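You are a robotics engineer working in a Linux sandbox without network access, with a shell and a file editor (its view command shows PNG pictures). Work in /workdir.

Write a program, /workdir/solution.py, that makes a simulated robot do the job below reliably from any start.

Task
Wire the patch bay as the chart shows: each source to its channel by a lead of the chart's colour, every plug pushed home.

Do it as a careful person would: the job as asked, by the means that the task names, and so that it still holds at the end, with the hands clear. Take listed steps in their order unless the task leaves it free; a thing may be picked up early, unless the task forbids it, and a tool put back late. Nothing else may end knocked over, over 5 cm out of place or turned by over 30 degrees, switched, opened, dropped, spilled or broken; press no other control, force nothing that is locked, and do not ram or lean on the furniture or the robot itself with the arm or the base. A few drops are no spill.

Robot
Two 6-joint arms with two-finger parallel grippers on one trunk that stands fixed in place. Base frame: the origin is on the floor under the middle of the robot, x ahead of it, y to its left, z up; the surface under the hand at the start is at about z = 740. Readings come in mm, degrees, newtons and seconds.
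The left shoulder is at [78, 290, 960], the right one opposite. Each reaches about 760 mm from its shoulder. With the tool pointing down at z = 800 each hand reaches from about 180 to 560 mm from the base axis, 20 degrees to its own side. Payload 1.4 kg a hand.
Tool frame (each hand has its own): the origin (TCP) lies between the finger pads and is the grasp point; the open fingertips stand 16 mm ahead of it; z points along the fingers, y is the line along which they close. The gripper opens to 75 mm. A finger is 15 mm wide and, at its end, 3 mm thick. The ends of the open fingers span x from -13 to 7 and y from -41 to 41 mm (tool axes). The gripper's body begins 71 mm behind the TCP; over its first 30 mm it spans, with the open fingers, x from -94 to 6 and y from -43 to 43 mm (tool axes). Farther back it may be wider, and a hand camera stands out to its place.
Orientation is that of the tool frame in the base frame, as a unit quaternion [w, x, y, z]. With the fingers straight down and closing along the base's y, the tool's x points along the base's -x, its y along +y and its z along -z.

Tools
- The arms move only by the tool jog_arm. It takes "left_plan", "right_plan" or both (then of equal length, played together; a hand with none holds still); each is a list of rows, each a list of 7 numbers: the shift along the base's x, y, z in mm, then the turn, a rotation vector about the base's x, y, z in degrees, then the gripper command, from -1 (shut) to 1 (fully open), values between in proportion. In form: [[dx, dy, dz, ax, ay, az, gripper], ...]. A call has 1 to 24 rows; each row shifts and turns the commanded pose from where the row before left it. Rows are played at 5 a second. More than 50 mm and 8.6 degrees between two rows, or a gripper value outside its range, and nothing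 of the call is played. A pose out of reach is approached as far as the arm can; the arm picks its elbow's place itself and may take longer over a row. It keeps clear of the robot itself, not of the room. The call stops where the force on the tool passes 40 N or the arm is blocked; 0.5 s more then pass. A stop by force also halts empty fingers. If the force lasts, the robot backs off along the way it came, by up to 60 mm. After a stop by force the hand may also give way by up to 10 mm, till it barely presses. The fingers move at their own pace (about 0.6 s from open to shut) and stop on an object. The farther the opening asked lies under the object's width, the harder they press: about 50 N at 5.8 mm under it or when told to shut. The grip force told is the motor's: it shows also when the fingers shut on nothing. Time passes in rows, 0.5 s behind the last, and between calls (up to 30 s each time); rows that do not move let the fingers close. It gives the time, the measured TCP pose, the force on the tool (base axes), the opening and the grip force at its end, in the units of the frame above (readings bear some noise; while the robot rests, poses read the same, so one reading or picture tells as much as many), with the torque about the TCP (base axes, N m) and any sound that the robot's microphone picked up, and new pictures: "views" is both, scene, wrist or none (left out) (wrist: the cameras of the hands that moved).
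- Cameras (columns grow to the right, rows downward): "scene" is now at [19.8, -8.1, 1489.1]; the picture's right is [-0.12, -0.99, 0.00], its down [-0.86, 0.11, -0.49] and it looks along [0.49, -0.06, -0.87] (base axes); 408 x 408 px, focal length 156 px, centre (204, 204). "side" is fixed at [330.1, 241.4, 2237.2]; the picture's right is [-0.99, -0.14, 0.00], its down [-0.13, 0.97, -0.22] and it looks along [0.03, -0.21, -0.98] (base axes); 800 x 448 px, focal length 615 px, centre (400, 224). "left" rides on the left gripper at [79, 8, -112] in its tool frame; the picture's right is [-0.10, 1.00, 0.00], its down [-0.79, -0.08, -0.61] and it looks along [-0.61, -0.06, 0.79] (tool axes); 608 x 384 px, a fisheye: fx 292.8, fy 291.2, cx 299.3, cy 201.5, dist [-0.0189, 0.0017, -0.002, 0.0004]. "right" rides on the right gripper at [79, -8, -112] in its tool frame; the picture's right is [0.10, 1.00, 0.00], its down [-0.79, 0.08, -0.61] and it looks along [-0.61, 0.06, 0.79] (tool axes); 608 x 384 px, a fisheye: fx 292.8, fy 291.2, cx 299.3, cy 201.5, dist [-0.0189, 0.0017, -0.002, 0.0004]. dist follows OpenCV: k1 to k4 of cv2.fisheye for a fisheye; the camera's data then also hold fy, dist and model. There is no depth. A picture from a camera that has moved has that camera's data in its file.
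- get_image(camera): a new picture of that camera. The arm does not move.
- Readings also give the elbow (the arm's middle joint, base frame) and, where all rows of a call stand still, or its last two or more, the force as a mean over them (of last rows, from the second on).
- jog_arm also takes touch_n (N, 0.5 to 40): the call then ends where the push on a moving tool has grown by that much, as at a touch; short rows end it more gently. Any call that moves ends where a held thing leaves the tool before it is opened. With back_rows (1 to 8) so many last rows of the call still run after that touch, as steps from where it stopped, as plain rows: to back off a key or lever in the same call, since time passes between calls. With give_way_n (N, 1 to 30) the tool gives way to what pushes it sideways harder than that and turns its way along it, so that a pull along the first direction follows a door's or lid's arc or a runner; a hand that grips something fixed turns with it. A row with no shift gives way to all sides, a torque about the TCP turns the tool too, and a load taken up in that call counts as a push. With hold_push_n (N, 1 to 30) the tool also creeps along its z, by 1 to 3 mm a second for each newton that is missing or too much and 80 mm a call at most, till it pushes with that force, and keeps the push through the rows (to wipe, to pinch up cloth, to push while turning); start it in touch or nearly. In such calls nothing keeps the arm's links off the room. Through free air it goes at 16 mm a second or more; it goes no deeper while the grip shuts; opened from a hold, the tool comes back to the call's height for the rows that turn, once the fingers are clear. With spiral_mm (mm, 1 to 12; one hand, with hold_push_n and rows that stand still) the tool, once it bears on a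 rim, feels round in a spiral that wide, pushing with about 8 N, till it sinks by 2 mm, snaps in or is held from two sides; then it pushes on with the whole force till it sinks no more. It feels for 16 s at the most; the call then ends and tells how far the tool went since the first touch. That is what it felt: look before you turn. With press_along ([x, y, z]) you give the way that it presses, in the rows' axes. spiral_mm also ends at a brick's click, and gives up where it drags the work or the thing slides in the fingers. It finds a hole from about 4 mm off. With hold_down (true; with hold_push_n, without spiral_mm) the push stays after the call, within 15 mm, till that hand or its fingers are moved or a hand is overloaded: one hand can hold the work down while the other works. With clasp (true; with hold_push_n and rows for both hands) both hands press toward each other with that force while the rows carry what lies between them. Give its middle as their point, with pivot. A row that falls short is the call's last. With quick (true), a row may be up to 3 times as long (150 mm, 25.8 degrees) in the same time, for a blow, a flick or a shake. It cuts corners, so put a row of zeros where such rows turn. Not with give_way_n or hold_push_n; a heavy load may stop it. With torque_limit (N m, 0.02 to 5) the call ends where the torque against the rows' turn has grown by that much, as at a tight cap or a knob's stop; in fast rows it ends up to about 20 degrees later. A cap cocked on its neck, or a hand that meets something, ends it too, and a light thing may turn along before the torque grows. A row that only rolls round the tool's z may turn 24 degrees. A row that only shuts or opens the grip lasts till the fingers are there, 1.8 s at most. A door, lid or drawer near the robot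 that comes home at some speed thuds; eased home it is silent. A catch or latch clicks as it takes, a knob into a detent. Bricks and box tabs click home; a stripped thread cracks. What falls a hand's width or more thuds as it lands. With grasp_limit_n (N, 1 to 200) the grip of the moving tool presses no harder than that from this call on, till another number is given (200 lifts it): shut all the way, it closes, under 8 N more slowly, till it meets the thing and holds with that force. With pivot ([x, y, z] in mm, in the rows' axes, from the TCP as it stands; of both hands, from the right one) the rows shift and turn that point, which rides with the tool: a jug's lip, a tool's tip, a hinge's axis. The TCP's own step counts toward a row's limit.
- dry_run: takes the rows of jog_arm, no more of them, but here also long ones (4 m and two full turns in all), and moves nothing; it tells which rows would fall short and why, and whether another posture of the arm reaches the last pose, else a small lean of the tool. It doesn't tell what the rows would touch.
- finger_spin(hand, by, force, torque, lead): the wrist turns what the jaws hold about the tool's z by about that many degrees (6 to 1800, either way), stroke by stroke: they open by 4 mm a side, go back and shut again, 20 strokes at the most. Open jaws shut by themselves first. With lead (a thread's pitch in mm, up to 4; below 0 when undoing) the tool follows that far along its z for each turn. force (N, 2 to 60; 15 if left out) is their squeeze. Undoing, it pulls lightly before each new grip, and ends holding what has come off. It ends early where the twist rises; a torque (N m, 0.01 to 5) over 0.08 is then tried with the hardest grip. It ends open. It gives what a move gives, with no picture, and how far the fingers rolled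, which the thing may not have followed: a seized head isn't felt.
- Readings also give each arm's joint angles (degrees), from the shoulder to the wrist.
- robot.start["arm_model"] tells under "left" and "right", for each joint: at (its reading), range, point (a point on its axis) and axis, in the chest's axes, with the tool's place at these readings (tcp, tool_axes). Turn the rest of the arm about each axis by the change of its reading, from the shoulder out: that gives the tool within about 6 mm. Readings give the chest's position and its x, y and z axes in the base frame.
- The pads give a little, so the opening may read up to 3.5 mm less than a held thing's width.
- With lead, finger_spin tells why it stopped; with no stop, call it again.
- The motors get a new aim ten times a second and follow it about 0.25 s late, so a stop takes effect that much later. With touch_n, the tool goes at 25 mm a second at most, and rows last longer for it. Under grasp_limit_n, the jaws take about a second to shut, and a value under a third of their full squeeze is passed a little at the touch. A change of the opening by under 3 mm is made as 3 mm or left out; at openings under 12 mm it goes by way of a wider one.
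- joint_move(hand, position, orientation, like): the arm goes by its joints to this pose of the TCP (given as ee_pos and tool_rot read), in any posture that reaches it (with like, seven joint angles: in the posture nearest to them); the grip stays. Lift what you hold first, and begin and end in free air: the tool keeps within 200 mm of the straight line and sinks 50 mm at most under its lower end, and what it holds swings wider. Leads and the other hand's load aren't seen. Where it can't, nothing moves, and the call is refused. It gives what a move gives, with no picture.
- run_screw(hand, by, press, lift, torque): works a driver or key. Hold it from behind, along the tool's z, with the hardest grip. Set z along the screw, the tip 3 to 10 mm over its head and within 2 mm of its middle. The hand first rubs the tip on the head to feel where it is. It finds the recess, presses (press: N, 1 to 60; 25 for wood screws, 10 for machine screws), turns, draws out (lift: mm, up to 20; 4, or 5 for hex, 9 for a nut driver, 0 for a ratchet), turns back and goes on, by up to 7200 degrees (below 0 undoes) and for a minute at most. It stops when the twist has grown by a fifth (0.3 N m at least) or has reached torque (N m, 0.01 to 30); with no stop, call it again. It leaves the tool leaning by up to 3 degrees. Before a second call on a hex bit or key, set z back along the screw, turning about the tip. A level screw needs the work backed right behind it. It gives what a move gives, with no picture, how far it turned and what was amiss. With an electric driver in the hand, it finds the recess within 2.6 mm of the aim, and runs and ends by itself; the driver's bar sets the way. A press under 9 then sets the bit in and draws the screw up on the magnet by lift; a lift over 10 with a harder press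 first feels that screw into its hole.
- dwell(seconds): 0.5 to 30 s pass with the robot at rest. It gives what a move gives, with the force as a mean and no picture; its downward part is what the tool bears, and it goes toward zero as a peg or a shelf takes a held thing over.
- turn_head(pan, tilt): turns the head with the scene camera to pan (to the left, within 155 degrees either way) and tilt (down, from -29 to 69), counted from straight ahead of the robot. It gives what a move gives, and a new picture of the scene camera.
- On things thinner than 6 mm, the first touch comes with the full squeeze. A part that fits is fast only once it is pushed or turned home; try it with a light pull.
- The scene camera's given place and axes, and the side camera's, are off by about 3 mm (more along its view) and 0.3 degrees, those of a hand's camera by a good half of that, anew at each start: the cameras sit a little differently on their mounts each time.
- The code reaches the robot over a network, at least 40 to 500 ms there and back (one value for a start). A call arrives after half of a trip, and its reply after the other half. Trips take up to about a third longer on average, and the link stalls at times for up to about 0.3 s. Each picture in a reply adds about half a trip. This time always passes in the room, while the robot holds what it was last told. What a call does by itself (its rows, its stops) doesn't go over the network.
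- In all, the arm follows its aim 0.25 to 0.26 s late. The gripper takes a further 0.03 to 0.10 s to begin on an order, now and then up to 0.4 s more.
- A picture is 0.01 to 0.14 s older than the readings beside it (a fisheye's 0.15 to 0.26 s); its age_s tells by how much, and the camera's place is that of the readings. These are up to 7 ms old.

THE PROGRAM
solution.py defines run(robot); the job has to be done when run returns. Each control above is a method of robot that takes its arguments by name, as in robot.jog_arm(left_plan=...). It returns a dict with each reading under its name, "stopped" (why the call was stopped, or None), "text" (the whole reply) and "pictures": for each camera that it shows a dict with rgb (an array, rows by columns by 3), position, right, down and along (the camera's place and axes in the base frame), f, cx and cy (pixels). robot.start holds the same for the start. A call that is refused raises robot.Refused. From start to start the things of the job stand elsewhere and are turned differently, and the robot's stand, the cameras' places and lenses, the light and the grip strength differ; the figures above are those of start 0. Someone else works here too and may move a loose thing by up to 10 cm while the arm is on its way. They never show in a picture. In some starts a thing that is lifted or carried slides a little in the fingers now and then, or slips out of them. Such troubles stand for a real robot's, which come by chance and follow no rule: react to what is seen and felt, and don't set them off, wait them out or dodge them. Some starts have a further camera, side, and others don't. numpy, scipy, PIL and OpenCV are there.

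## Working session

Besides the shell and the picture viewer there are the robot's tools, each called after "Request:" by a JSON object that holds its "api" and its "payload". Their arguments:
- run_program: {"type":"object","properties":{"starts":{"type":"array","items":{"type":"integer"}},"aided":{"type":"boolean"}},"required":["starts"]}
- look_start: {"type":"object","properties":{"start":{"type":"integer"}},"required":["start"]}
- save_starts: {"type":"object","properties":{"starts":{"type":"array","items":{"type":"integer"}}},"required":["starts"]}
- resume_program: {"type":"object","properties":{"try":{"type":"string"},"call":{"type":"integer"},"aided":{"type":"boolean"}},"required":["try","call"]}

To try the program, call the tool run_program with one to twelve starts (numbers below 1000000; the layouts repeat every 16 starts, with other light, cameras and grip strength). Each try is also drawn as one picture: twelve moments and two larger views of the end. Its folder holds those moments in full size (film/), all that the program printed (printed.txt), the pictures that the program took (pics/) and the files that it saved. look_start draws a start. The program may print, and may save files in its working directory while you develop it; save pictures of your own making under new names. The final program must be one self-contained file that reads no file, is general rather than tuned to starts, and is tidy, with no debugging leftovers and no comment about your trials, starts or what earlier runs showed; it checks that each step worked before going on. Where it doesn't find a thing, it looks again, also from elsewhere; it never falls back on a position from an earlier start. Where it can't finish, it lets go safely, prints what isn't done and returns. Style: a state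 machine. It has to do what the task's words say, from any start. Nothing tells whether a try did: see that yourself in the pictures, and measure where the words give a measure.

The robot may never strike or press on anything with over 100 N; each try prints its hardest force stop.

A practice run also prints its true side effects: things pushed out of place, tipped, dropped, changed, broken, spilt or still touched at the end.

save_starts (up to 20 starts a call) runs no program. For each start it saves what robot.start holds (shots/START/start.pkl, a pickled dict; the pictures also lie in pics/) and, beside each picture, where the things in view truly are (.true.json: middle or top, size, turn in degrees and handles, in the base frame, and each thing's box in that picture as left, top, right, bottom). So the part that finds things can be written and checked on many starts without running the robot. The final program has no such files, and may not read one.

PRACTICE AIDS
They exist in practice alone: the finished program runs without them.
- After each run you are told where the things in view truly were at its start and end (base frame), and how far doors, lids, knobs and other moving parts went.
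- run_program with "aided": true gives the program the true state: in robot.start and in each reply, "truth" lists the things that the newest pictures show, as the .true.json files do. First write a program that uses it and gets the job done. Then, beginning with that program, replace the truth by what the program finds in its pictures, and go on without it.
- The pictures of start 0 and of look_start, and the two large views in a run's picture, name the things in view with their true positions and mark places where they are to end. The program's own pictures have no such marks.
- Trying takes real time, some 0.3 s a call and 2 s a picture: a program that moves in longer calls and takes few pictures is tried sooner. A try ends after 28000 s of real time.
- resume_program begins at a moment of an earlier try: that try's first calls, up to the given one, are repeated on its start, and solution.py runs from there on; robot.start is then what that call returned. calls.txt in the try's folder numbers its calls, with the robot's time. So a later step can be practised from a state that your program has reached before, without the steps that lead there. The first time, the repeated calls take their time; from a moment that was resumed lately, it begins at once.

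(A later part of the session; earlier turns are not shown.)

```bash
cd /workdir && wc -l src/*.py && cat src/a_base.py src/b_arm.py
```

```text
   194 src/a_base.py
   322 src/b_arm.py
   124 src/c_plug.py
   161 src/d_bay.py
   160 src/e_table.py
    51 src/f_chart.py
    91 src/g_grip.py
   151 src/h_cell.py
   312 src/i_fitter.py
   271 src/j_plan.py
   374 src/k_job.py
  2211 total
import collections
import enum
import functools
import itertools
import re

import cv2
import numpy as np
from scipy.optimize import least_squares, linear_sum_assignment
from scipy.spatial import ConvexHull
from scipy.spatial.distance import cdist
from scipy.spatial.transform import Rotation

# ---------------------------------------------------------------------------
# Sizes of the things, in mm
# ---------------------------------------------------------------------------

TABLE_Z = 740.0
COLUMNS = 9
JACK_PITCH = 44.0
JACK_RING_RADIUS = 8.0
ROW_HEIGHTS = (70.0, 34.0)          # sources above, channels below
BAY_DEPTH, BAY_LENGTH, BAY_HEIGHT = 110.0, 428.0, 99.0
# Bay frame: origin at the foot of the front's middle, x into the bay, z up.
JACKS = np.array([[0.0, (COLUMNS // 2 - column) * JACK_PITCH, height]
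                  for height in ROW_HEIGHTS for column in range(COLUMNS)])

PLUG_RADIUS = 7.0
PLUG_HALF = 17.0                    # half the length of the coloured body
PIN_LENGTH = 30.0
BOOT_LENGTH = 12.0
BOOT_RADII = (4.0, 2.8)
CORD_LENGTH = 270.0
CORD_RADIUS = 2.3
COLOURS = ("red", "blue", "yellow")

UP = np.array([0.0, 0.0, 1.0])
NOWHERE = np.zeros((0, 3))                  # no points at all
CAMERA = np.array([79.0, 0.0, -112.0])      # in the tool's frame


# ---------------------------------------------------------------------------
# Geometry
# ---------------------------------------------------------------------------

def unit(v):
    v = np.asarray(v, float)
    return v / np.maximum(np.linalg.norm(v, axis=-1, keepdims=True), 1e-9)


def turn(vector):
    """Rotation matrix of a rotation vector in degrees."""
    return cv2.Rodrigues(np.radians(np.asarray(vector, float)))[0]


def turn_vector(matrix):
    return np.degrees(Rotation.from_matrix(matrix).as_rotvec())


def heading(yaw):
    return np.array([np.cos(np.radians(yaw)), np.sin(np.radians(yaw)), 0.0])


def yaw_of(v):
    return float(np.degrees(np.arctan2(v[1], v[0])))


def wrap(angle):
    return (angle + 180.0) % 360.0 - 180.0


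def attitude(yaw, tilt, roll=0.0):
    """Tool axes: fingers down, swung forward by tilt, leant right by roll, turned by yaw."""
    return turn([0, 0, yaw]) @ turn([roll, 0, 0]) @ turn([0, -tilt, 0]) @ np.diag([-1.0, 1.0, -1.0])


def angles_of(rotation):
    """The yaw, tilt and roll of an attitude."""
    yaw, roll, pitch = Rotation.from_matrix(rotation @ np.diag([-1.0, 1.0, -1.0])).as_euler("ZXY", degrees=True)
    return np.array([yaw, -pitch, roll])


class Frame:
    """A rigid pose: maps points of its own axes into those of its parent."""

    def __init__(self, origin, axes):
        self.origin, self.axes = np.array(origin, float), np.array(axes, float)

    def __call__(self, points):
        return np.asarray(points, float) @ self.axes.T + self.origin

    def __matmul__(self, other):
        return Frame(self(other.origin), self.axes @ other.axes)

    @property
    def inverse(self):
        return Frame(-self.axes.T @ self.origin, self.axes.T)

    def nudged(self, shift, rotation=(0, 0, 0), about=None):
        """Turned about a point (the origin unless given) and shifted, both in the parent's axes."""
        about, step = self.origin if about is None else about, turn(rotation)
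        return Frame(about + step @ (self.origin - about) + shift, step @ self.axes)


def sample(image, uv):
    """Bilinear samples of an image at any array of pixel positions."""
    flat = np.nan_to_num(uv.reshape(-1, 2), nan=-9.0).astype(np.float32)
    count = len(flat)
    flat = np.pad(flat, ((0, -count % 512), (0, 0))).reshape(-1, 512, 2)
    out = cv2.remap(image, flat, None, cv2.INTER_LINEAR, borderMode=cv2.BORDER_REPLICATE)
    return out.reshape((-1,) + image.shape[2:])[:count].reshape(uv.shape[:-1] + image.shape[2:])


class View:
    """A hand camera's picture and the camera's pose (axes: right, down, along)."""

    def __init__(self, picture, camera):
        self.rgb = np.asarray(picture["rgb"])
        self.focal = np.array([picture["f"], picture.get("fy", picture["f"])], float)
        self.centre = np.array([picture["cx"], picture["cy"]], float)
        self.dist = np.array(picture["dist"], float)
        self.camera = camera
        self.layers = {}

    def placed(self, camera):
        """The same picture with another camera pose."""
        other = object.__new__(View)
        other.__dict__.update(self.__dict__, camera=camera)
        return other

    def mask_hand(self, mount, opening):
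        """Note which pixels show the room: those inside the lens's circle and off the long, black fingers."""
        height, width = self.rgb.shape[:2]
        grid = np.stack(np.meshgrid(np.arange(width), np.arange(height)), -1)
        hand, half = np.zeros((height, width), np.uint8), opening / 2
        fingers = ((9, half + 7, 20), (-9, half + 7, 20), (9, half + 34, -45), (-94, half + 34, -50))
        for part in (fingers, ((9, 54, -52), (9, 60, -110), (-94, 54, -52))):
            corners = self.placed(mount).project([(x, side * y, z) for side in (-1, 1) for x, y, z in part])
            cv2.fillConvexPoly(hand, cv2.convexHull(np.round(corners).astype(np.int32)), 1)
        shade = cv2.morphologyEx(cv2.blur(self.rgb.max(-1), (3, 3)), cv2.MORPH_CLOSE, np.ones((41, 1)))
        dark = hand * (shade < 1.5 * np.percentile(shade[hand > 0], 40) + 18)
        lens = np.linalg.norm((grid - self.centre) / self.focal, axis=-1) < 1.02
        self.layers["clear"] = np.float32(lens & (cv2.dilate(dark, np.ones((5, 3))) == 0))

    def _stretch(self, theta):
        t, k = theta * theta, self.dist
        return 1 + t * (k[0] + t * (k[1] + t * (k[2] + t * k[3])))

    def project(self, points):
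        local = (np.asarray(points, float) - self.camera.origin) @ self.camera.axes
        radius = np.maximum(np.hypot(local[..., 0], local[..., 1]), 1e-9)
        theta = np.minimum(np.arctan2(radius, local[..., 2]), 1.7)
        return self.centre + self.focal * local[..., :2] * (theta * self._stretch(theta) / radius)[..., None]

    def rays(self, uv):
        xy = (np.asarray(uv, float) - self.centre) / self.focal
        bent = np.maximum(np.linalg.norm(xy, axis=-1), 1e-9)
        theta = bent
        for _ in range(5):
            theta = bent / self._stretch(theta)
        local = np.concatenate([xy * (np.sin(theta) / bent)[..., None], np.cos(theta)[..., None]], -1)
        return local @ self.camera.axes.T

    def shows(self, uv, margin=3):
        """Which pixel positions lie in the picture and inside the lens's circle."""
        height, width = self.rgb.shape[:2]
        return ((uv[..., 0] > margin) & (uv[..., 0] < width - 1 - margin)
                & (uv[..., 1] > margin) & (uv[..., 1] < height - 1 - margin)
                & (np.linalg.norm((uv - self.centre) / self.focal, axis=-1) < 1.02))

    def clear(self, uv):
        """Which pixel positions show the room rather than the gripper."""
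        return self.shows(uv) & (sample(self.layers["clear"], uv) > 0.99)

    def layer(self, name):
        """Brightness, how strongly each pixel has one of the leads' colours, or whether it lies at any of them."""
        if name not in self.layers:
            smooth = cv2.GaussianBlur(self.rgb.astype(np.float32), (0, 0), 0.6)
            r, g, b = cv2.split(smooth)
            self.layers.update(
                grey=(r + g + b) / 3,
                red=(r - np.maximum(g, b)) / (r + g + 24),
                blue=(b - r) / (b + r + 24),
                yellow=(g - b) / (g + b + 24) - 1.5 * np.maximum((r - g) / (r + g + 24) - 0.2, 0))
            strongest = np.max([self.layers[colour] for colour in COLOURS], 0)
            self.layers["coloured"] = cv2.dilate(np.float32(strongest > 0.22), np.ones((5, 5)))
        return self.layers[name]

    def chroma(self, colour):
        """A colour difference that is zero for greys; unlike a ratio, it keeps edges where they are."""
        if "chroma " + colour not in self.layers:
            r, g, b = cv2.split(cv2.GaussianBlur(self.rgb.astype(np.float32), (0, 0), 0.6))
            self.layers.update({"chroma red": r - g, "chroma blue": b - r, "chroma yellow": g - b})
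        return self.layers["chroma " + colour]


# ---------------------------------------------------------------------------
# Arms
# ---------------------------------------------------------------------------

class Setback(Exception):
    """A step did not work; the job looks again and plans anew."""


class Chain:
    """An arm's kinematics, from the model that the robot gives."""

    USED = [0, 1, 3, 4, 5, 6]       # of the seven angles in a reading, one never moves

    def __init__(self, start, hand):
        model = start["arm_model"][hand]
        chest = Frame(start["chest position"], np.array(start["chest axes"], float).T)
        self.zero = np.array(model["at"], float)[self.USED]
        self.low, self.high = np.array(model["range"], float)[self.USED].T
        self.points = chest(model["point"])[self.USED]
        self.hinges = unit(np.array(model["axis"], float)[self.USED] @ chest.axes.T)
        u, _, v = np.linalg.svd(chest.axes @ np.array(model["tool_axes"], float).T)
        self.tool = Frame(chest(model["tcp"]), u @ v)

    def links(self, joints):
        """The tool's pose, and each joint's point and axis."""
        rotation, shift = np.eye(3), np.zeros(3)
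        points, hinges = np.empty((6, 3)), np.empty((6, 3))
        for i in range(6):
            points[i], hinges[i] = rotation @ self.points[i] + shift, rotation @ self.hinges[i]
            step = turn(hinges[i] * (joints[i] - self.zero[i]))
            rotation, shift = step @ rotation, step @ (shift - points[i]) + points[i]
        return Frame(shift, rotation) @ self.tool, points, hinges

    def pose(self, joints):
        return self.links(joints)[0]

    def jacobian(self, joints, point=None):
        """Shift of a point on the tool (mm) and turn of the tool (degrees) per degree of each joint."""
        tool, points, hinges = self.links(joints)
        lever = (tool.origin if point is None else point) - points
        return np.vstack([np.radians(np.cross(hinges, lever).T), hinges.T])

    def solve(self, pose):
        """Joint angles, elbow up, for a tool pose; None if it is too far. Limits are not checked.

        The first joint swings the arm's plane, the next three bend in it, and the last two meet
        in the wrist, so the angles follow in closed form.
        """
        def swing(hinge, a, b):
            return np.degrees(np.arctan2(hinge @ np.cross(a, b), a @ b - (a @ hinge) * (b @ hinge)))

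        p, h, change = self.points, self.hinges, pose @ self.tool.inverse
        wrist = p[5] + h[5] * ((p[4] - p[5]) @ h[5])
        goal = change(wrist)
        first = swing(h[0], wrist - p[0], goal - p[0])
        back = turn(-first * h[0])
        rotation, goal = back @ change.axes, back @ (goal - p[0]) + p[0]
        last = rotation @ h[5]
        if abs(last @ h[1]) > 0.9995:
            return None
        sideways = unit(np.cross(last, h[1])) * np.sign(np.cross(h[5], h[1]) @ h[4])
        pitch = swing(h[1], h[4], sideways)
        level = turn(pitch * h[1])
        fifth = swing(h[4], h[5], level.T @ last)
        sixth = swing(h[5], h[4], (level @ turn(fifth * h[4])).T @ rotation @ h[4])
        upper, fore, reach = (v - h[1] * (v @ h[1]) for v in (
            p[2] - p[1], p[3] - p[2], goal - level @ (wrist - p[3]) - p[1]))
        cosine = (reach @ reach - upper @ upper - fore @ fore) / (2 * np.linalg.norm(upper) * np.linalg.norm(fore))
        if abs(cosine) > 1:
            return None
        bend = swing(h[1], upper, fore)
        third = np.sign(bend) * np.degrees(np.arccos(cosine)) - bend
        second = swing(h[1], upper + turn(third * h[1]) @ fore, reach)
        senses = np.sign(h[1:4] @ h[1])
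        return wrap(self.zero + [first, *(senses * [second, third, pitch - second - third]), fifth, sixth])

    def polish(self, joints, pose):
        """Joint angles that meet a pose exactly, from angles that nearly do."""
        for _ in range(2):
            tool = self.pose(joints)
            error = np.concatenate([pose.origin - tool.origin, turn_vector(pose.axes @ tool.axes.T)])
            joints = joints + np.linalg.lstsq(self.jacobian(joints), error, rcond=1e-4)[0]
        return joints


def gap(a, b):
    """Distance (mm) and angle (degrees) between two poses."""
    return np.linalg.norm(b.origin - a.origin), np.linalg.norm(turn_vector(b.axes @ a.axes.T))


class Arm:
    """One soft arm, steered in joint angles so that friction, backlash and give can be made up for."""

    STIFFNESS = np.array([80.0, 80.0, 80.0, 10.0, 10.0, 10.0])      # N m per radian
    FRICTION = np.array([0.48, 1.1, 0.88, 0.8, 0.64, 0.54])         # degrees that a moving joint lags
    BACKLASH = np.array([0.15, 0.1, 0.05, 0.55, 0.6, 1.4])          # degrees that a link trails its motor
    MARGINS = np.array([[4.0, 4.0, 30.0, 4.0, 6.0, 4.0],            # degrees kept from the joints' lower limits
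                        [4.0, 4.0, 10.0, 4.0, 6.0, 4.0]])           # and from their upper ones
    LAST_ROOM = -2.5                                                # how far corrections may eat into them
    MOST_LAG = (176.0, 34.0)                                        # a little more counts as a blocked arm
    GIRTHS = np.repeat([68.0, 68.0, 52.0, 40.0, 52.0], 6)           # room that the robot keeps round the skeleton

    def __init__(self, robot, hand):
        self.robot, self.hand, self.side = robot, hand, 1 if hand == "left" else -1
        self.fellow = None          # the other arm
        self.chain = Chain(robot.start, hand)
        self.offsets = np.zeros(6)
        self.lags = np.array([-self.FRICTION, self.FRICTION])
        self.aim = self.reading = self.chain.polish(self.chain.zero, self.read_pose(robot.start))
        self.sense = np.zeros(6)
        self.opening = self.width = robot.start[hand + "_grip_width"]
        self.mount = None
        self.view = None
        self.gripped = None         # where a plug was meant to sit in the fingers, in the tool's frame
        self.held = None            # where it was last seen to sit

    # -- where the arm is

    def read_pose(self, reply):
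        w, x, y, z = reply[self.hand + "_tool_rot"]
        return Frame(reply[self.hand + "_ee_pos"], Rotation.from_quat([x, y, z, w]).as_matrix())

    @property
    def joints(self):
        """The best guess of the true joint angles."""
        return self.reading + self.offsets - self.BACKLASH * np.tanh((self.aim - self.reading) / 0.3)

    @property
    def pose(self):
        return self.chain.pose(self.joints)

    def room(self, pose):
        """Degrees that all joints have to spare in a pose; below zero if it lies beyond the arm.

        Each 2 mm between the hand's camera and the robot's own stand count as a degree.
        """
        joints = self.chain.solve(pose)
        if joints is None:
            return -90.0
        joints, (x, _, z) = joints - self.offsets, pose(CAMERA)
        spare = np.array([joints - self.chain.low, self.chain.high - joints]) - self.MARGINS
        return float(min(spare.min(), (x - np.interp(z, (880, 910), (202, 158))) / 2))

    def solve(self, pose, spare=0.0):
        """True joint angles for a pose, or None if it lies beyond the arm."""
        return self.chain.polish(self.chain.solve(pose), pose) if self.room(pose) > spare else None

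    def radial(self, point):
        """The yaw in which the arm reaches a point without turning its wrist."""
        return yaw_of(point - self.chain.points[0])

    def skeleton(self, joints):
        """Points along the forearm, the hand and the camera's bracket."""
        pose, (_, _, elbow, pitch, _, wrist), _ = self.chain.links(joints)
        palm = pose([-30, 0, -60])
        ends = ((elbow, pitch), (pitch, wrist), (wrist, palm), (palm, pose.origin), (wrist, pose(CAMERA)))
        return np.vstack([np.linspace(a, b, 6) for a, b in ends])

    def distance(self, joints, others):
        """How much room is left between this arm and its fellow."""
        return (cdist(self.skeleton(joints), self.fellow.skeleton(others)) - np.add.outer(self.GIRTHS, self.GIRTHS)).min()

    def give(self, joints, force, point=None):
        """Degrees by which the motors must aim past the joints to bear with a pure force on a point of the tool."""
        return np.degrees(np.degrees(self.chain.jacobian(joints, point)[:3]).T @ force / 1000 / self.STIFFNESS)

    def way(self, direction):
        """Degrees of each joint per mm of straight travel."""
        return np.linalg.solve(self.chain.jacobian(self.joints), np.concatenate([unit(direction), np.zeros(3)]))

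    # -- talking to the robot

    def take(self, reply):
        """Note what a reply tells of this arm. After a stop, both arms aim at where they are."""
        read = self.read_pose(reply)
        self.reading = self.chain.polish(np.array(reply[self.hand + "_joint angles"], float)[Chain.USED], read)
        self.width = reply[self.hand + "_grip_width"]
        if reply["stopped"]:
            self.aim = self.reading
        picture = reply["pictures"].get(self.hand)
        if picture is not None:
            if self.mount is None:
                u, _, v = np.linalg.svd(np.array([picture[k] for k in ("right", "down", "along")], float).T)
                self.mount = read.inverse @ Frame(picture["position"], u @ v)
            self.view = View(picture, self.pose @ self.mount)
            self.view.mask_hand(self.mount, self.width)

    def send(self, aims, look):
        """Play one call, with a row for each aim."""
        aims = [self.aim] + aims
        poses, grip = [self.chain.pose(aim) for aim in aims], float(np.clip(self.opening / 37.5 - 1, -1, 1))
        rows = [[*np.round([*(b.origin - a.origin), *turn_vector(b.axes @ a.axes.T)], 6).tolist(), grip]
                for a, b in zip(poses, poses[1:])]
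        reply = self.robot.jog_arm(**{self.hand + "_plan": rows}, **({"views": "wrist"} if look else {}))
        self.aim = aims[-1]
        short = re.search(r"out of reach.*\(row (\d+): ([^;]*); short by ([\d.]+) mm", reply["text"])
        if short:
            row = int(short[1])
            missing = min(float(short[3]) / (gap(poses[row - 1], poses[row])[0] + 1e-6), 1)
            self.aim = aims[row] + missing * (aims[row - 1] - aims[row])
        self.take(reply)
        self.fellow.take(reply)
        if reply["stopped"] or short:
            raise Setback(f"the {self.hand} arm: {reply['stopped'] or short[2]}")

    def play(self, aims, rest=1, look=False, opening=None):
        """Send the motors through these aims, one a row, and wait `rest` rows."""
        if opening is not None:
            self.opening = opening
        rows = [self.aim]
        for aim in aims:
            distance, angle = gap(self.chain.pose(rows[-1]), self.chain.pose(aim))
            rows += list(np.linspace(rows[-1], aim, int(max(distance / 44, angle / 7.5)) + 2)[1:])
        rows = rows[1:] + rows[-1:] * (rest + look)
        calls = -(-len(rows) // 24)
        for call in range(calls):
            self.send(rows[call * len(rows) // calls:(call + 1) * len(rows) // calls], look and call == calls - 1)

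    def trim(self, lag, spread):
        """In free air the motors lag by about so much; take anything more as an error in the reckoned aim.

        A nearly straight arm tells too little for that; gives whether the aim was checked.
        """
        bent = self.reading[2] > self.chain.low[2] + 55
        if bent:
            self.aim = self.reading + np.clip(self.aim - self.reading, lag - spread * self.FRICTION, lag + spread * self.FRICTION)
        return bent

    def grip(self, opening, look=False):
        self.play([], rest=4, look=look, opening=opening)

    # -- moving

    def paced(self, path, speed):
        """Joint angles along a path, one set a row, easing in and out."""
        poses = [self.chain.pose(joints) for joints in path]
        costs = [max(distance / speed, angle / min(7.0, speed / 4), np.abs(b - a).max() / 9)
                 for (distance, angle), a, b in zip(map(gap, poses, poses[1:]), path, path[1:])]
        marks = np.concatenate([[0], np.cumsum(costs)])
        count = int(np.ceil(marks[-1])) + 2
        paces = np.minimum(np.minimum(np.arange(1, count + 1) / 2, (np.arange(count, 0, -1) / 3) ** 1.5), 1)
        stations = np.cumsum(paces) / paces.sum() * marks[-1]
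        return np.array([np.interp(stations, marks, column) for column in np.transpose(path)]).T

    def aims_for(self, targets):
        """Motor aims that bring the links to these true angles against friction and backlash."""
        aims, here = [], self.joints
        for target in targets:
            moving = np.abs(target - here) > 0.04
            self.sense = np.where(moving, np.sign(target - here), self.sense)
            here = np.where(moving, target, here)
            lag = np.where(self.sense > 0, self.lags[1], self.lags[0]) * np.abs(self.sense)
            aims.append(target - self.offsets + self.sense * self.BACKLASH + lag)
        return aims

    def line(self, start, end):
        """Joint angles along a straight line, leaving out what is beyond reach on the way."""
        first, last = angles_of(start.axes), angles_of(end.axes)
        count = int(max(np.linalg.norm(end.origin - start.origin) / 25, np.abs(last - first).max() / 8)) + 1
        poses = [Frame(start.origin + share * (end.origin - start.origin), attitude(*(first + share * (last - first))))
                 for share in np.linspace(0, 1, count + 1)[1:]]
        return [self.solve(pose, self.LAST_ROOM) for pose in poses if self.room(pose) > self.LAST_ROOM]

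    def follow(self, *poses, speed=40.0, **options):
        """Go in straight lines through poses, as far as they are within reach."""
        path = [self.joints] * 2
        for start, end in zip((self.pose,) + poses, poses):
            path += self.line(start, end)
        self.play(self.aims_for(self.paced(path, speed)), **options)

    def move(self, *poses, **options):
        """Follow poses to the last one, which has to be within reach."""
        if self.room(poses[-1]) < self.LAST_ROOM:
            raise Setback(f"the {self.hand} arm can't reach {np.round(poses[-1].origin)}")
        self.follow(*poses, **options)

    def settle(self, pose, direction, run=8.0, **options):
        """Come to a pose exactly, by a run-up in which every joint already turns as it will next."""
        target = self.solve(pose, self.LAST_ROOM)
        if target is None:
            raise Setback(f"the {self.hand} arm can't reach {np.round(pose.origin)}")
        way = np.linalg.solve(self.chain.jacobian(target), np.concatenate([unit(direction), np.zeros(3)]))
        sense = np.where(way < 0, -1.0, 1.0)
        back = target - run * way - sense * (0.1 + 0.3 * self.FRICTION + 0.3 * self.BACKLASH)
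        there = list(self.paced([self.joints, back], 25.0)[1:])
        ahead = [back + share * (target - back) for share in (0.0, 0.35, 0.65, 0.85, 0.95, 1.0)]
        self.play(self.aims_for(there + ahead), **options)
        if self.trim(sense * self.FRICTION, 1.0):
            self.lags[(sense > 0).astype(int), np.arange(6)] = self.aim - self.reading

    def bounded(self, give):
        """As much of a give as the robot allows."""
        here = self.chain.pose(self.reading)
        for share in 0.985 ** np.arange(90):
            aim = self.reading + share * give
            if (np.all(np.array(gap(here, self.chain.pose(aim))) < self.MOST_LAG)
                    and np.all((aim > self.chain.low + 2) & (aim < self.chain.high - 2))):
                break
        return share * give

    def press(self, force, point, advance=0.0, wiggle=0.0, rows=4, **options):
        """Bear with a pure force on a point of the tool, expecting it to yield by `advance` mm.

        With a wiggle, the tool then circles about that point by so many degrees, which frees a canted pin.
        """
        way = self.way(force)
        give = self.bounded(self.give(self.joints, force, point) + advance * way + np.where(way > 0, self.lags[1], self.lags[0]))
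        aims = list(np.linspace(self.aim, self.reading + give, rows + 1)[1:])
        if wiggle:
            across = unit(np.cross(UP, force))
            turns = np.hstack([np.zeros((2, 3)), wiggle * np.array([across, np.cross(unit(force), across)])])
            swings = np.linalg.solve(self.chain.jacobian(self.joints, point), turns.T)
            aims += [self.reading + self.bounded(give + size * swings @ heading(45 * row)[:2])
                     for row, size in enumerate([0.5] + [1] * 8 + [0.5, 0])]
        self.play(aims, **options)

    def relax(self, **options):
        """Stop bearing on anything."""
        for rows in (5, 1):
            self.play(np.linspace(self.aim, self.reading, rows + 1)[1:], **(options if rows == 1 else {"rest": 0}))
```

```bash
cd /workdir && cat src/k_job.py
```

```text
# ---------------------------------------------------------------------------
# The job, as a state machine
# ---------------------------------------------------------------------------

State = enum.Enum("State", "FIND_BAY READ_CHART SEARCH PLAN PICK CARRY SHIFT ENTER SEAT CHECK REGRIP "
                           "INSPECT RECOVER FINISH FIND_MATE UNPLUG")


class Job(Planner):
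    """Each state is a method that does one step, checks it and names the next state."""

    PLUGGED = (State.SEAT, State.CHECK, State.REGRIP, State.UNPLUG)         # the hand is at a plug in a jack
    HANDLING = (State.PICK, State.CARRY, State.SHIFT, State.ENTER) + PLUGGED
    MOST_SETBACKS = 70
    MOST_TRIES = 12                 # moves toward one jack
    # Places in the bay's frame from which the table is searched: first these, then those of the next row.
    SEARCH_POINTS = (((-110, -80), (-130, -320), (20, -340), (170, -340), (-110, 110), (-130, 320), (20, 340), (170, 340)),
                     ((-60, -440), (100, -450), (260, -320), (-170, -180), (-170, 200), (-60, 480), (100, 480), (260, 340)))

    def __init__(self, robot):
        super().__init__(robot)
        self.state = State.FIND_BAY
        self.failed_state = None
        self.setbacks = 0
        self.counts = collections.Counter()
        self.current = None         # the move that is under way
        self.shifting = False
        self.mates = {}             # where the free plug of a lead in a jack is expected
        self.arm = self.right
        self.stance = None          # how the jack that is being worked on is reached

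    def run(self):
        while self.state is not State.FINISH:
            try:
                self.state = getattr(self, self.state.name.lower() + "_state")()
            except (Setback, self.arm.robot.Refused) as setback:
                print(f"{self.state.name}: {setback}")
                self.setbacks += 1
                if self.state is not State.RECOVER:
                    self.failed_state = self.state
                self.state = State.RECOVER if self.setbacks < self.MOST_SETBACKS + 10 else State.FINISH
        self.finish()

    def again(self, *what):
        """Count one more try at something."""
        self.counts[what] += 1
        return self.counts[what]

    # -- getting to know the place

    def find_bay_state(self):
        if self.again("bay") > 4:
            return State.FINISH
        self.find_bay()
        self.calibrate()
        return State.READ_CHART

    def read_chart_state(self):
        if self.again("chart") > 3:
            return State.FINISH
        readings = []
        for view in self.chart_views():
            chart = read_chart(view, self.bay)
            if chart is not None and chart in readings:
                self.chart = chart
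                return State.SEARCH
            readings.append(chart)
        raise Setback("no two pictures of the chart gave the same reading")

    def all_found(self):
        return all(sum(len(lead.plugs) == 2 for lead in self.loose(colour)) >= self.wanted(colour) for colour in COLOURS)

    def search_state(self):
        """Look over the table, and again at every plug that was seen without its fellow."""
        turn_by = (0, 35, -35)[(self.again("search") - 1) % 3]
        for points in self.SEARCH_POINTS:
            for x, y in points:
                if self.all_found():
                    break
                self.survey(self.bay([x, y, 0]), yaw=turn_by)
            for lead in sorted(self.leads, key=lambda lead: -lead.plugs[0].quality):
                for yaw in (turn_by, turn_by + 40):
                    if lead in self.leads and lead.jack is None and len(lead.plugs) == 1 and not self.all_found():
                        self.survey(lead.plugs[0].boot - 25 * lead.plugs[0].axis, yaw=yaw)
        if self.table is None:
            self.note_table()
        return State.PLAN

    @property
    def lone_jack(self):
        """The filled jack of a wire that has only one of its plugs in, if there is one."""
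        return next((jack for wire in self.wires_with(1) for jack in wire.jacks if jack in self.filled), None)

    def find_mate_state(self):
        """Find the free plug of the lead that is in a jack: a plug of its colour that wasn't lying there before."""
        jack = self.lone_jack
        colour, anchor = self.filled[jack], jack_plug(self.bay, jack, self.filled[jack])
        expected = self.mates.get(jack, self.bay([self.LANE, JACKS[jack, 1], 0]))
        self.leads = [lead for lead in self.leads if lead.jack != jack]
        before = list(self.leads)
        lane = [self.bay([self.LANE, JACKS[jack, 1] + y, 0]) for y in (0, 200, -200)]
        lane.sort(key=lambda point: np.linalg.norm(point - expected))
        for yaw, point in [(0, expected), (35, expected), (-35, expected)] + list(itertools.product((0, 35, -35), lane)):
            self.survey(point, self.arm if yaw == 0 else None, yaw)
            found = []
            for lead in self.leads:
                for plug in lead.plugs:
                    if (lead.jack is None and lead.colour == colour and plug.gap(anchor) < CORD_LENGTH + 50
                            and not any(old.has(plug) and len(old.plugs) + (old.jack is not None) == 2 for old in before)):
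                        doubt = np.linalg.norm(plug.centre - expected) / 100 + 4 * (1 - plug.quality) + 2 * (len(lead.plugs) - 1)
                        found.append((doubt, lead, plug))
            doubt, lead, plug = cheapest(found, (np.inf, None, None))
            if doubt < (2.2 if point is expected else 4.5):
                self.leads = [old for old in self.leads if old is not lead] + [self.half_plugged(jack, plug)]
                return State.PLAN
        print(f"FIND_MATE: the other plug of the lead in {jack_name(jack)} doesn't show")
        return State.UNPLUG

    # -- choosing

    def plan_state(self):
        jack = self.lone_jack
        wires = self.wires_with(0) if jack is None else [self.wire_of(jack)]
        if not wires or self.setbacks >= self.MOST_SETBACKS:
            return State.INSPECT
        halves = [lead for lead in self.leads if lead.jack == jack is not None]
        if jack is not None and not halves:
            return State.FIND_MATE
        move = self.second_move(halves[0]) if halves else self.first_move()
        if move.lead is None:
            self.dropped.add(min(wires, key=lambda wire: len(self.stances(wire.jacks[1], self.filled))))
            return State.PLAN
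        tries = self.again("move", move.stance.jack)
        if tries > self.MOST_TRIES:
            self.dropped.add(self.wire_of(move.stance.jack))
            return State.PLAN
        if halves and tries == self.MOST_TRIES // 2 + 1:
            return State.UNPLUG
        if not move.lead.plugs:
            self.again("move", move.stance.jack)
            return State.SEARCH
        self.shifting, self.failed_state = move.hold.grip is None, None
        self.current = move._replace(hold=self.hold_for_shift(move)) if self.shifting else move
        if np.isinf(self.current.hold.cost):
            self.failed_holds.append(move.hold)
            self.forget(move.lead)
            return State.PLAN
        self.arm, self.stance = self.current.hold.arm, move.stance
        return State.PICK

    def forget(self, lead, point=None):
        """Drop what is known of a lead, and look for it where it was or near a point."""
        self.leads = [other for other in self.leads if other is not lead]
        self.look_for(lead.jack, lead.plug_points.mean(0) if point is None else point)

    def look_for(self, jack, point):
        """Look near a point for a loose lead, or note to look there for the free plug of the lead in a jack."""
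        if jack in self.filled:
            self.mates[jack] = point
            return
        for yaw in (0, 35):
            self.survey(point, yaw=yaw)
            if self.all_found():
                break

    # -- moving a plug

    def pick_state(self):
        lead, (_, arm, plug, grip) = self.current.lead, self.current.hold
        raised = nearness(Lead(plug.colour, [plug]).points, self.surroundings(plug), 9) > 0
        self.travel(arm, self.hover(grip.on(plug)), look=True, opening=grip.opening)
        for reach in (18, 9, 9):
            found = self.see_lying(arm, plug, raised, reach)
            surprise = found.gap(plug) + abs(wrap(found.yaw - plug.yaw))
            plug.centre, plug.axis = found.centre, found.axis
            if min(arm.room(grip.on(plug)), arm.room(self.hover(grip.on(plug))) + 1) < arm.LAST_ROOM + 1.5:
                return State.PLAN
            if surprise < 18:
                break
            arm.move(self.hover(grip.on(plug)), look=True)
        self.pick(arm, plug, grip)
        self.leads = [other for other in self.leads if other is not lead]
        if self.shifting:
            return State.SHIFT
        slid = abs((arm.held.centre - USUAL_HOLD.centre) @ USUAL_HOLD.axis)
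        if bite(arm.held) < 1.2 or slid > 8.5 or arm.held.axis @ USUAL_HOLD.axis < np.cos(np.radians(13)):
            raise Setback(f"the {plug.colour} plug sits badly in the fingers")
        return State.CARRY

    def carry_state(self):
        arm, move = self.arm, self.current
        end = self.over_jack(arm.held, move.stance)
        if move.lead.jack is None:
            self.current = move._replace(lead=Lead(move.lead.colour, [move.hold.plug]))
            self.carry(arm, move.lead.points.mean(0), move.landing.tip)
            self.lay(arm, move.landing, end, look=True)
            self.mates[move.stance.jack] = move.landing.centre
        else:
            self.bring(arm, end, look=True)
        return State.ENTER

    def shift_state(self):
        """Lay the held lead down where the arm that is to plug it in can take it well."""
        arm, (_, lead, stance, hold, _) = self.arm, self.current
        _, laid = self.best_spot(arm, arm.held, self.spots(lead, hold.plug, stance.arm))
        if laid is None:
            raise Setback("there is no place to lay the lead")
        above = pose_for(arm.held, laid.plugs[0]).nudged(45 * UP)
        if len(laid.plugs) == 2:
            self.carry(arm, lead.points.mean(0) if len(lead.cord) else arm.pose(arm.held.boot), laid.plugs[1].tip)
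            self.lay(arm, laid.plugs[1], above, rest=0)
        else:
            self.bring(arm, above, rest=0)
        self.put_down(arm, laid.plugs[0])
        self.leads = [other for other in self.leads if other is not lead]
        if lead.jack is None:
            self.survey(laid.points.mean(0))
        self.look_for(lead.jack, laid.plugs[0].centre)
        return State.PLAN

    # -- plugging in

    def enter_state(self):
        self.enter(self.stance)
        return State.SEAT

    def seat_state(self):
        self.seat(self.stance, berth=20.0 * self.counts["seat", self.stance.jack])
        return State.CHECK

    def view_jack(self, stance, aside=0.0):
        """Look at a jack from over it, or from so far to one side."""
        pose = self.over_jack(USUAL_HOLD, stance)
        further = pose.nudged(self.bay.axes @ [-10, aside, 15])
        self.travel(stance.arm, further if stance.arm.room(further) > 0 else pose, look=True, opening=21.0)
        self.see_bay(stance.arm, anew=True)

    def check_state(self):
        """Let go, and see from above whether the plug is home; if it stays hidden, go by what the hand saw."""
        stance, depth = self.stance, None
        arm, jack, wire = stance.arm, stance.jack, self.wire_of(stance.jack)
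        if arm.held is not None:
            self.release(stance)
            self.see_bay(arm, anew=True)
            depth = self.depth_seen(arm.view, jack, wire.colour)
        for aside in (0, -45, 45):
            if not depth:
                self.view_jack(stance, aside)
                depth = self.depth_seen(arm.view, jack, wire.colour)
                if depth == 0:
                    self.filled.pop(jack, None)
                    print(f"CHECK: {jack_name(jack)} is empty")
                    self.look_for(sum(wire.jacks) - jack, self.bay([-80, JACKS[jack, 1], 0]))
                    return State.PLAN
        self.filled[jack], self.depths[jack] = wire.colour, depth or self.depths[jack]
        if self.depths[jack] < self.SURE_DEPTH and self.again("seat", jack) <= (4 if self.depths[jack] < self.HOME_DEPTH else 2):
            return State.REGRIP
        return State.PLAN

    def regrip_state(self):
        jack = self.stance.jack
        self.regrip(self.stance, self.filled[jack], self.depths[jack])
        return State.SEAT

    def unplug_state(self):
        """Pull out a plug whose fellow can't be found or taken, so that its lead can be laid down anew."""
        jack = self.lone_jack
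        colour, stances = self.filled[jack], self.stances(jack, self.filled)
        if not stances or self.again("unplug", jack) > 2:
            self.dropped.add(self.wire_of(jack))
            return State.PLAN
        self.stance = stance = stances[0]
        self.arm = stance.arm
        self.view_jack(stance)
        self.regrip(stance, colour, self.depths[jack])
        self.pull(stance)
        self.back_off(stance)
        del self.filled[jack]
        self.leads = [lead for lead in self.leads if lead.jack != jack]
        plug = self.arm.held.moved(self.arm.pose)
        self.current = Move(0.0, Lead(colour, [plug]), stance, Hold(0.0, self.arm, plug, PLUGGING_GRIPS[0]), None)
        return State.SHIFT

    def inspect_state(self):
        """Look at all the plugs once more, and go back to any that doesn't seem to be home."""
        if self.again("inspect") > 4:
            return State.FINISH
        readings = collections.defaultdict(list)
        for column in range(0, COLUMNS, 2):
            for stance in self.stances(column, ())[:1]:
                self.view_jack(stance)
                for jack, colour in self.filled.items():
                    depth = self.depth_seen(stance.arm.view, jack, colour) if abs(jack % COLUMNS - column) <= 3 else None
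                    if depth is not None:
                        readings[jack].append(depth)
        middles = {jack: sorted(depths)[len(depths) // 2] for jack, depths in readings.items() if len(depths) > 1}
        for jack, depth in middles.items():
            if depth < max(self.HOME_DEPTH, np.median(list(middles.values())) - 1.5):
                self.depths[jack] = depth
                for stance in self.stances(jack, self.filled)[:1]:
                    if self.again("revisit", jack) <= 2:
                        self.arm, self.stance = stance.arm, stance
                        return State.CHECK
        return State.FINISH

    # -- setbacks and the end

    def recover_state(self):
        """Get the hands free of whatever they bear on, and go on from what is true now."""
        arm, failed = self.arm, self.failed_state
        if failed not in self.HANDLING:
            return failed
        if self.holder is not None:
            self.let_go_bay()
        else:
            arm.relax()
        if failed in self.PLUGGED:
            self.release(self.stance)
            return State.CHECK
        move, holding = self.current, arm.held is not None and arm.width > 9
        jack = move.stance.jack
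        self.failed_holds.append(move.hold)
        if holding and failed is State.ENTER:
            self.failed_stances[move.stance[1:]] += 1
            self.back_off(move.stance)
            if self.again("enter", jack) % 2:
                arm.move(self.over_jack(arm.held, move.stance), look=True)
                return State.ENTER
        if holding and failed is not State.SHIFT:
            return State.SHIFT
        if holding and self.again("drop", self.counts["move", jack], jack) <= 2:
            self.drop_gently(arm)
        where = arm.pose(move.hold.grip.held("red").boot) * [1, 1, 0] + TABLE_Z * UP
        arm.held = None
        arm.grip(max(arm.opening, 26.0))
        arm.follow(arm.pose.nudged(max(TABLE_Z + 120 - arm.pose.origin[2], 0) * UP), speed=20, rest=0)
        self.forget(move.lead, None if failed is State.PICK else where)
        return State.PLAN

    def drop_gently(self, arm):
        """Lower the held plug to the table in the lane, and let go."""
        y = self.bay.inverse(arm.pose.origin)[1]
        for yaw in sorted(range(-180, 180, 20), key=lambda yaw: abs(wrap(yaw - yaw_of(arm.pose.axes @ arm.held.axis)))):
            spot = Plug(arm.held.colour, self.bay([self.LANE, y, PLUG_RADIUS]), heading(yaw))
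            pose = pose_for(arm.held, spot)
            if arm.room(pose) > 0 and self.hand_clearance(pose) > 6:
                return self.put_down(arm, spot)

    def finish(self):
        """Leave both hands clear, and tell what isn't done."""
        for arm in self.arms:
            try:
                arm.relax()
                if arm.held is not None and self.failed_state in self.PLUGGED:
                    self.release(self.stance)
                elif arm.held is not None:
                    self.drop_gently(arm)
                self.step_aside(arm)
            except (Setback, arm.robot.Refused) as setback:
                print(f"FINISH: {setback}")
        faults = [] if self.chart else ["the bay and its chart couldn't be read"]
        for wire in self.chart:
            for jack in wire.jacks:
                if jack not in self.filled:
                    faults.append(f"{jack_name(jack)} lacks its {wire.colour} plug")
                elif self.depths[jack] < self.HOME_DEPTH:
                    faults.append(f"the plug in {jack_name(jack)} isn't home")
        print("Not done: " + "; ".join(faults) if faults else "The bay is wired as the chart shows.")


def run(robot):
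    Job(robot).run()
```

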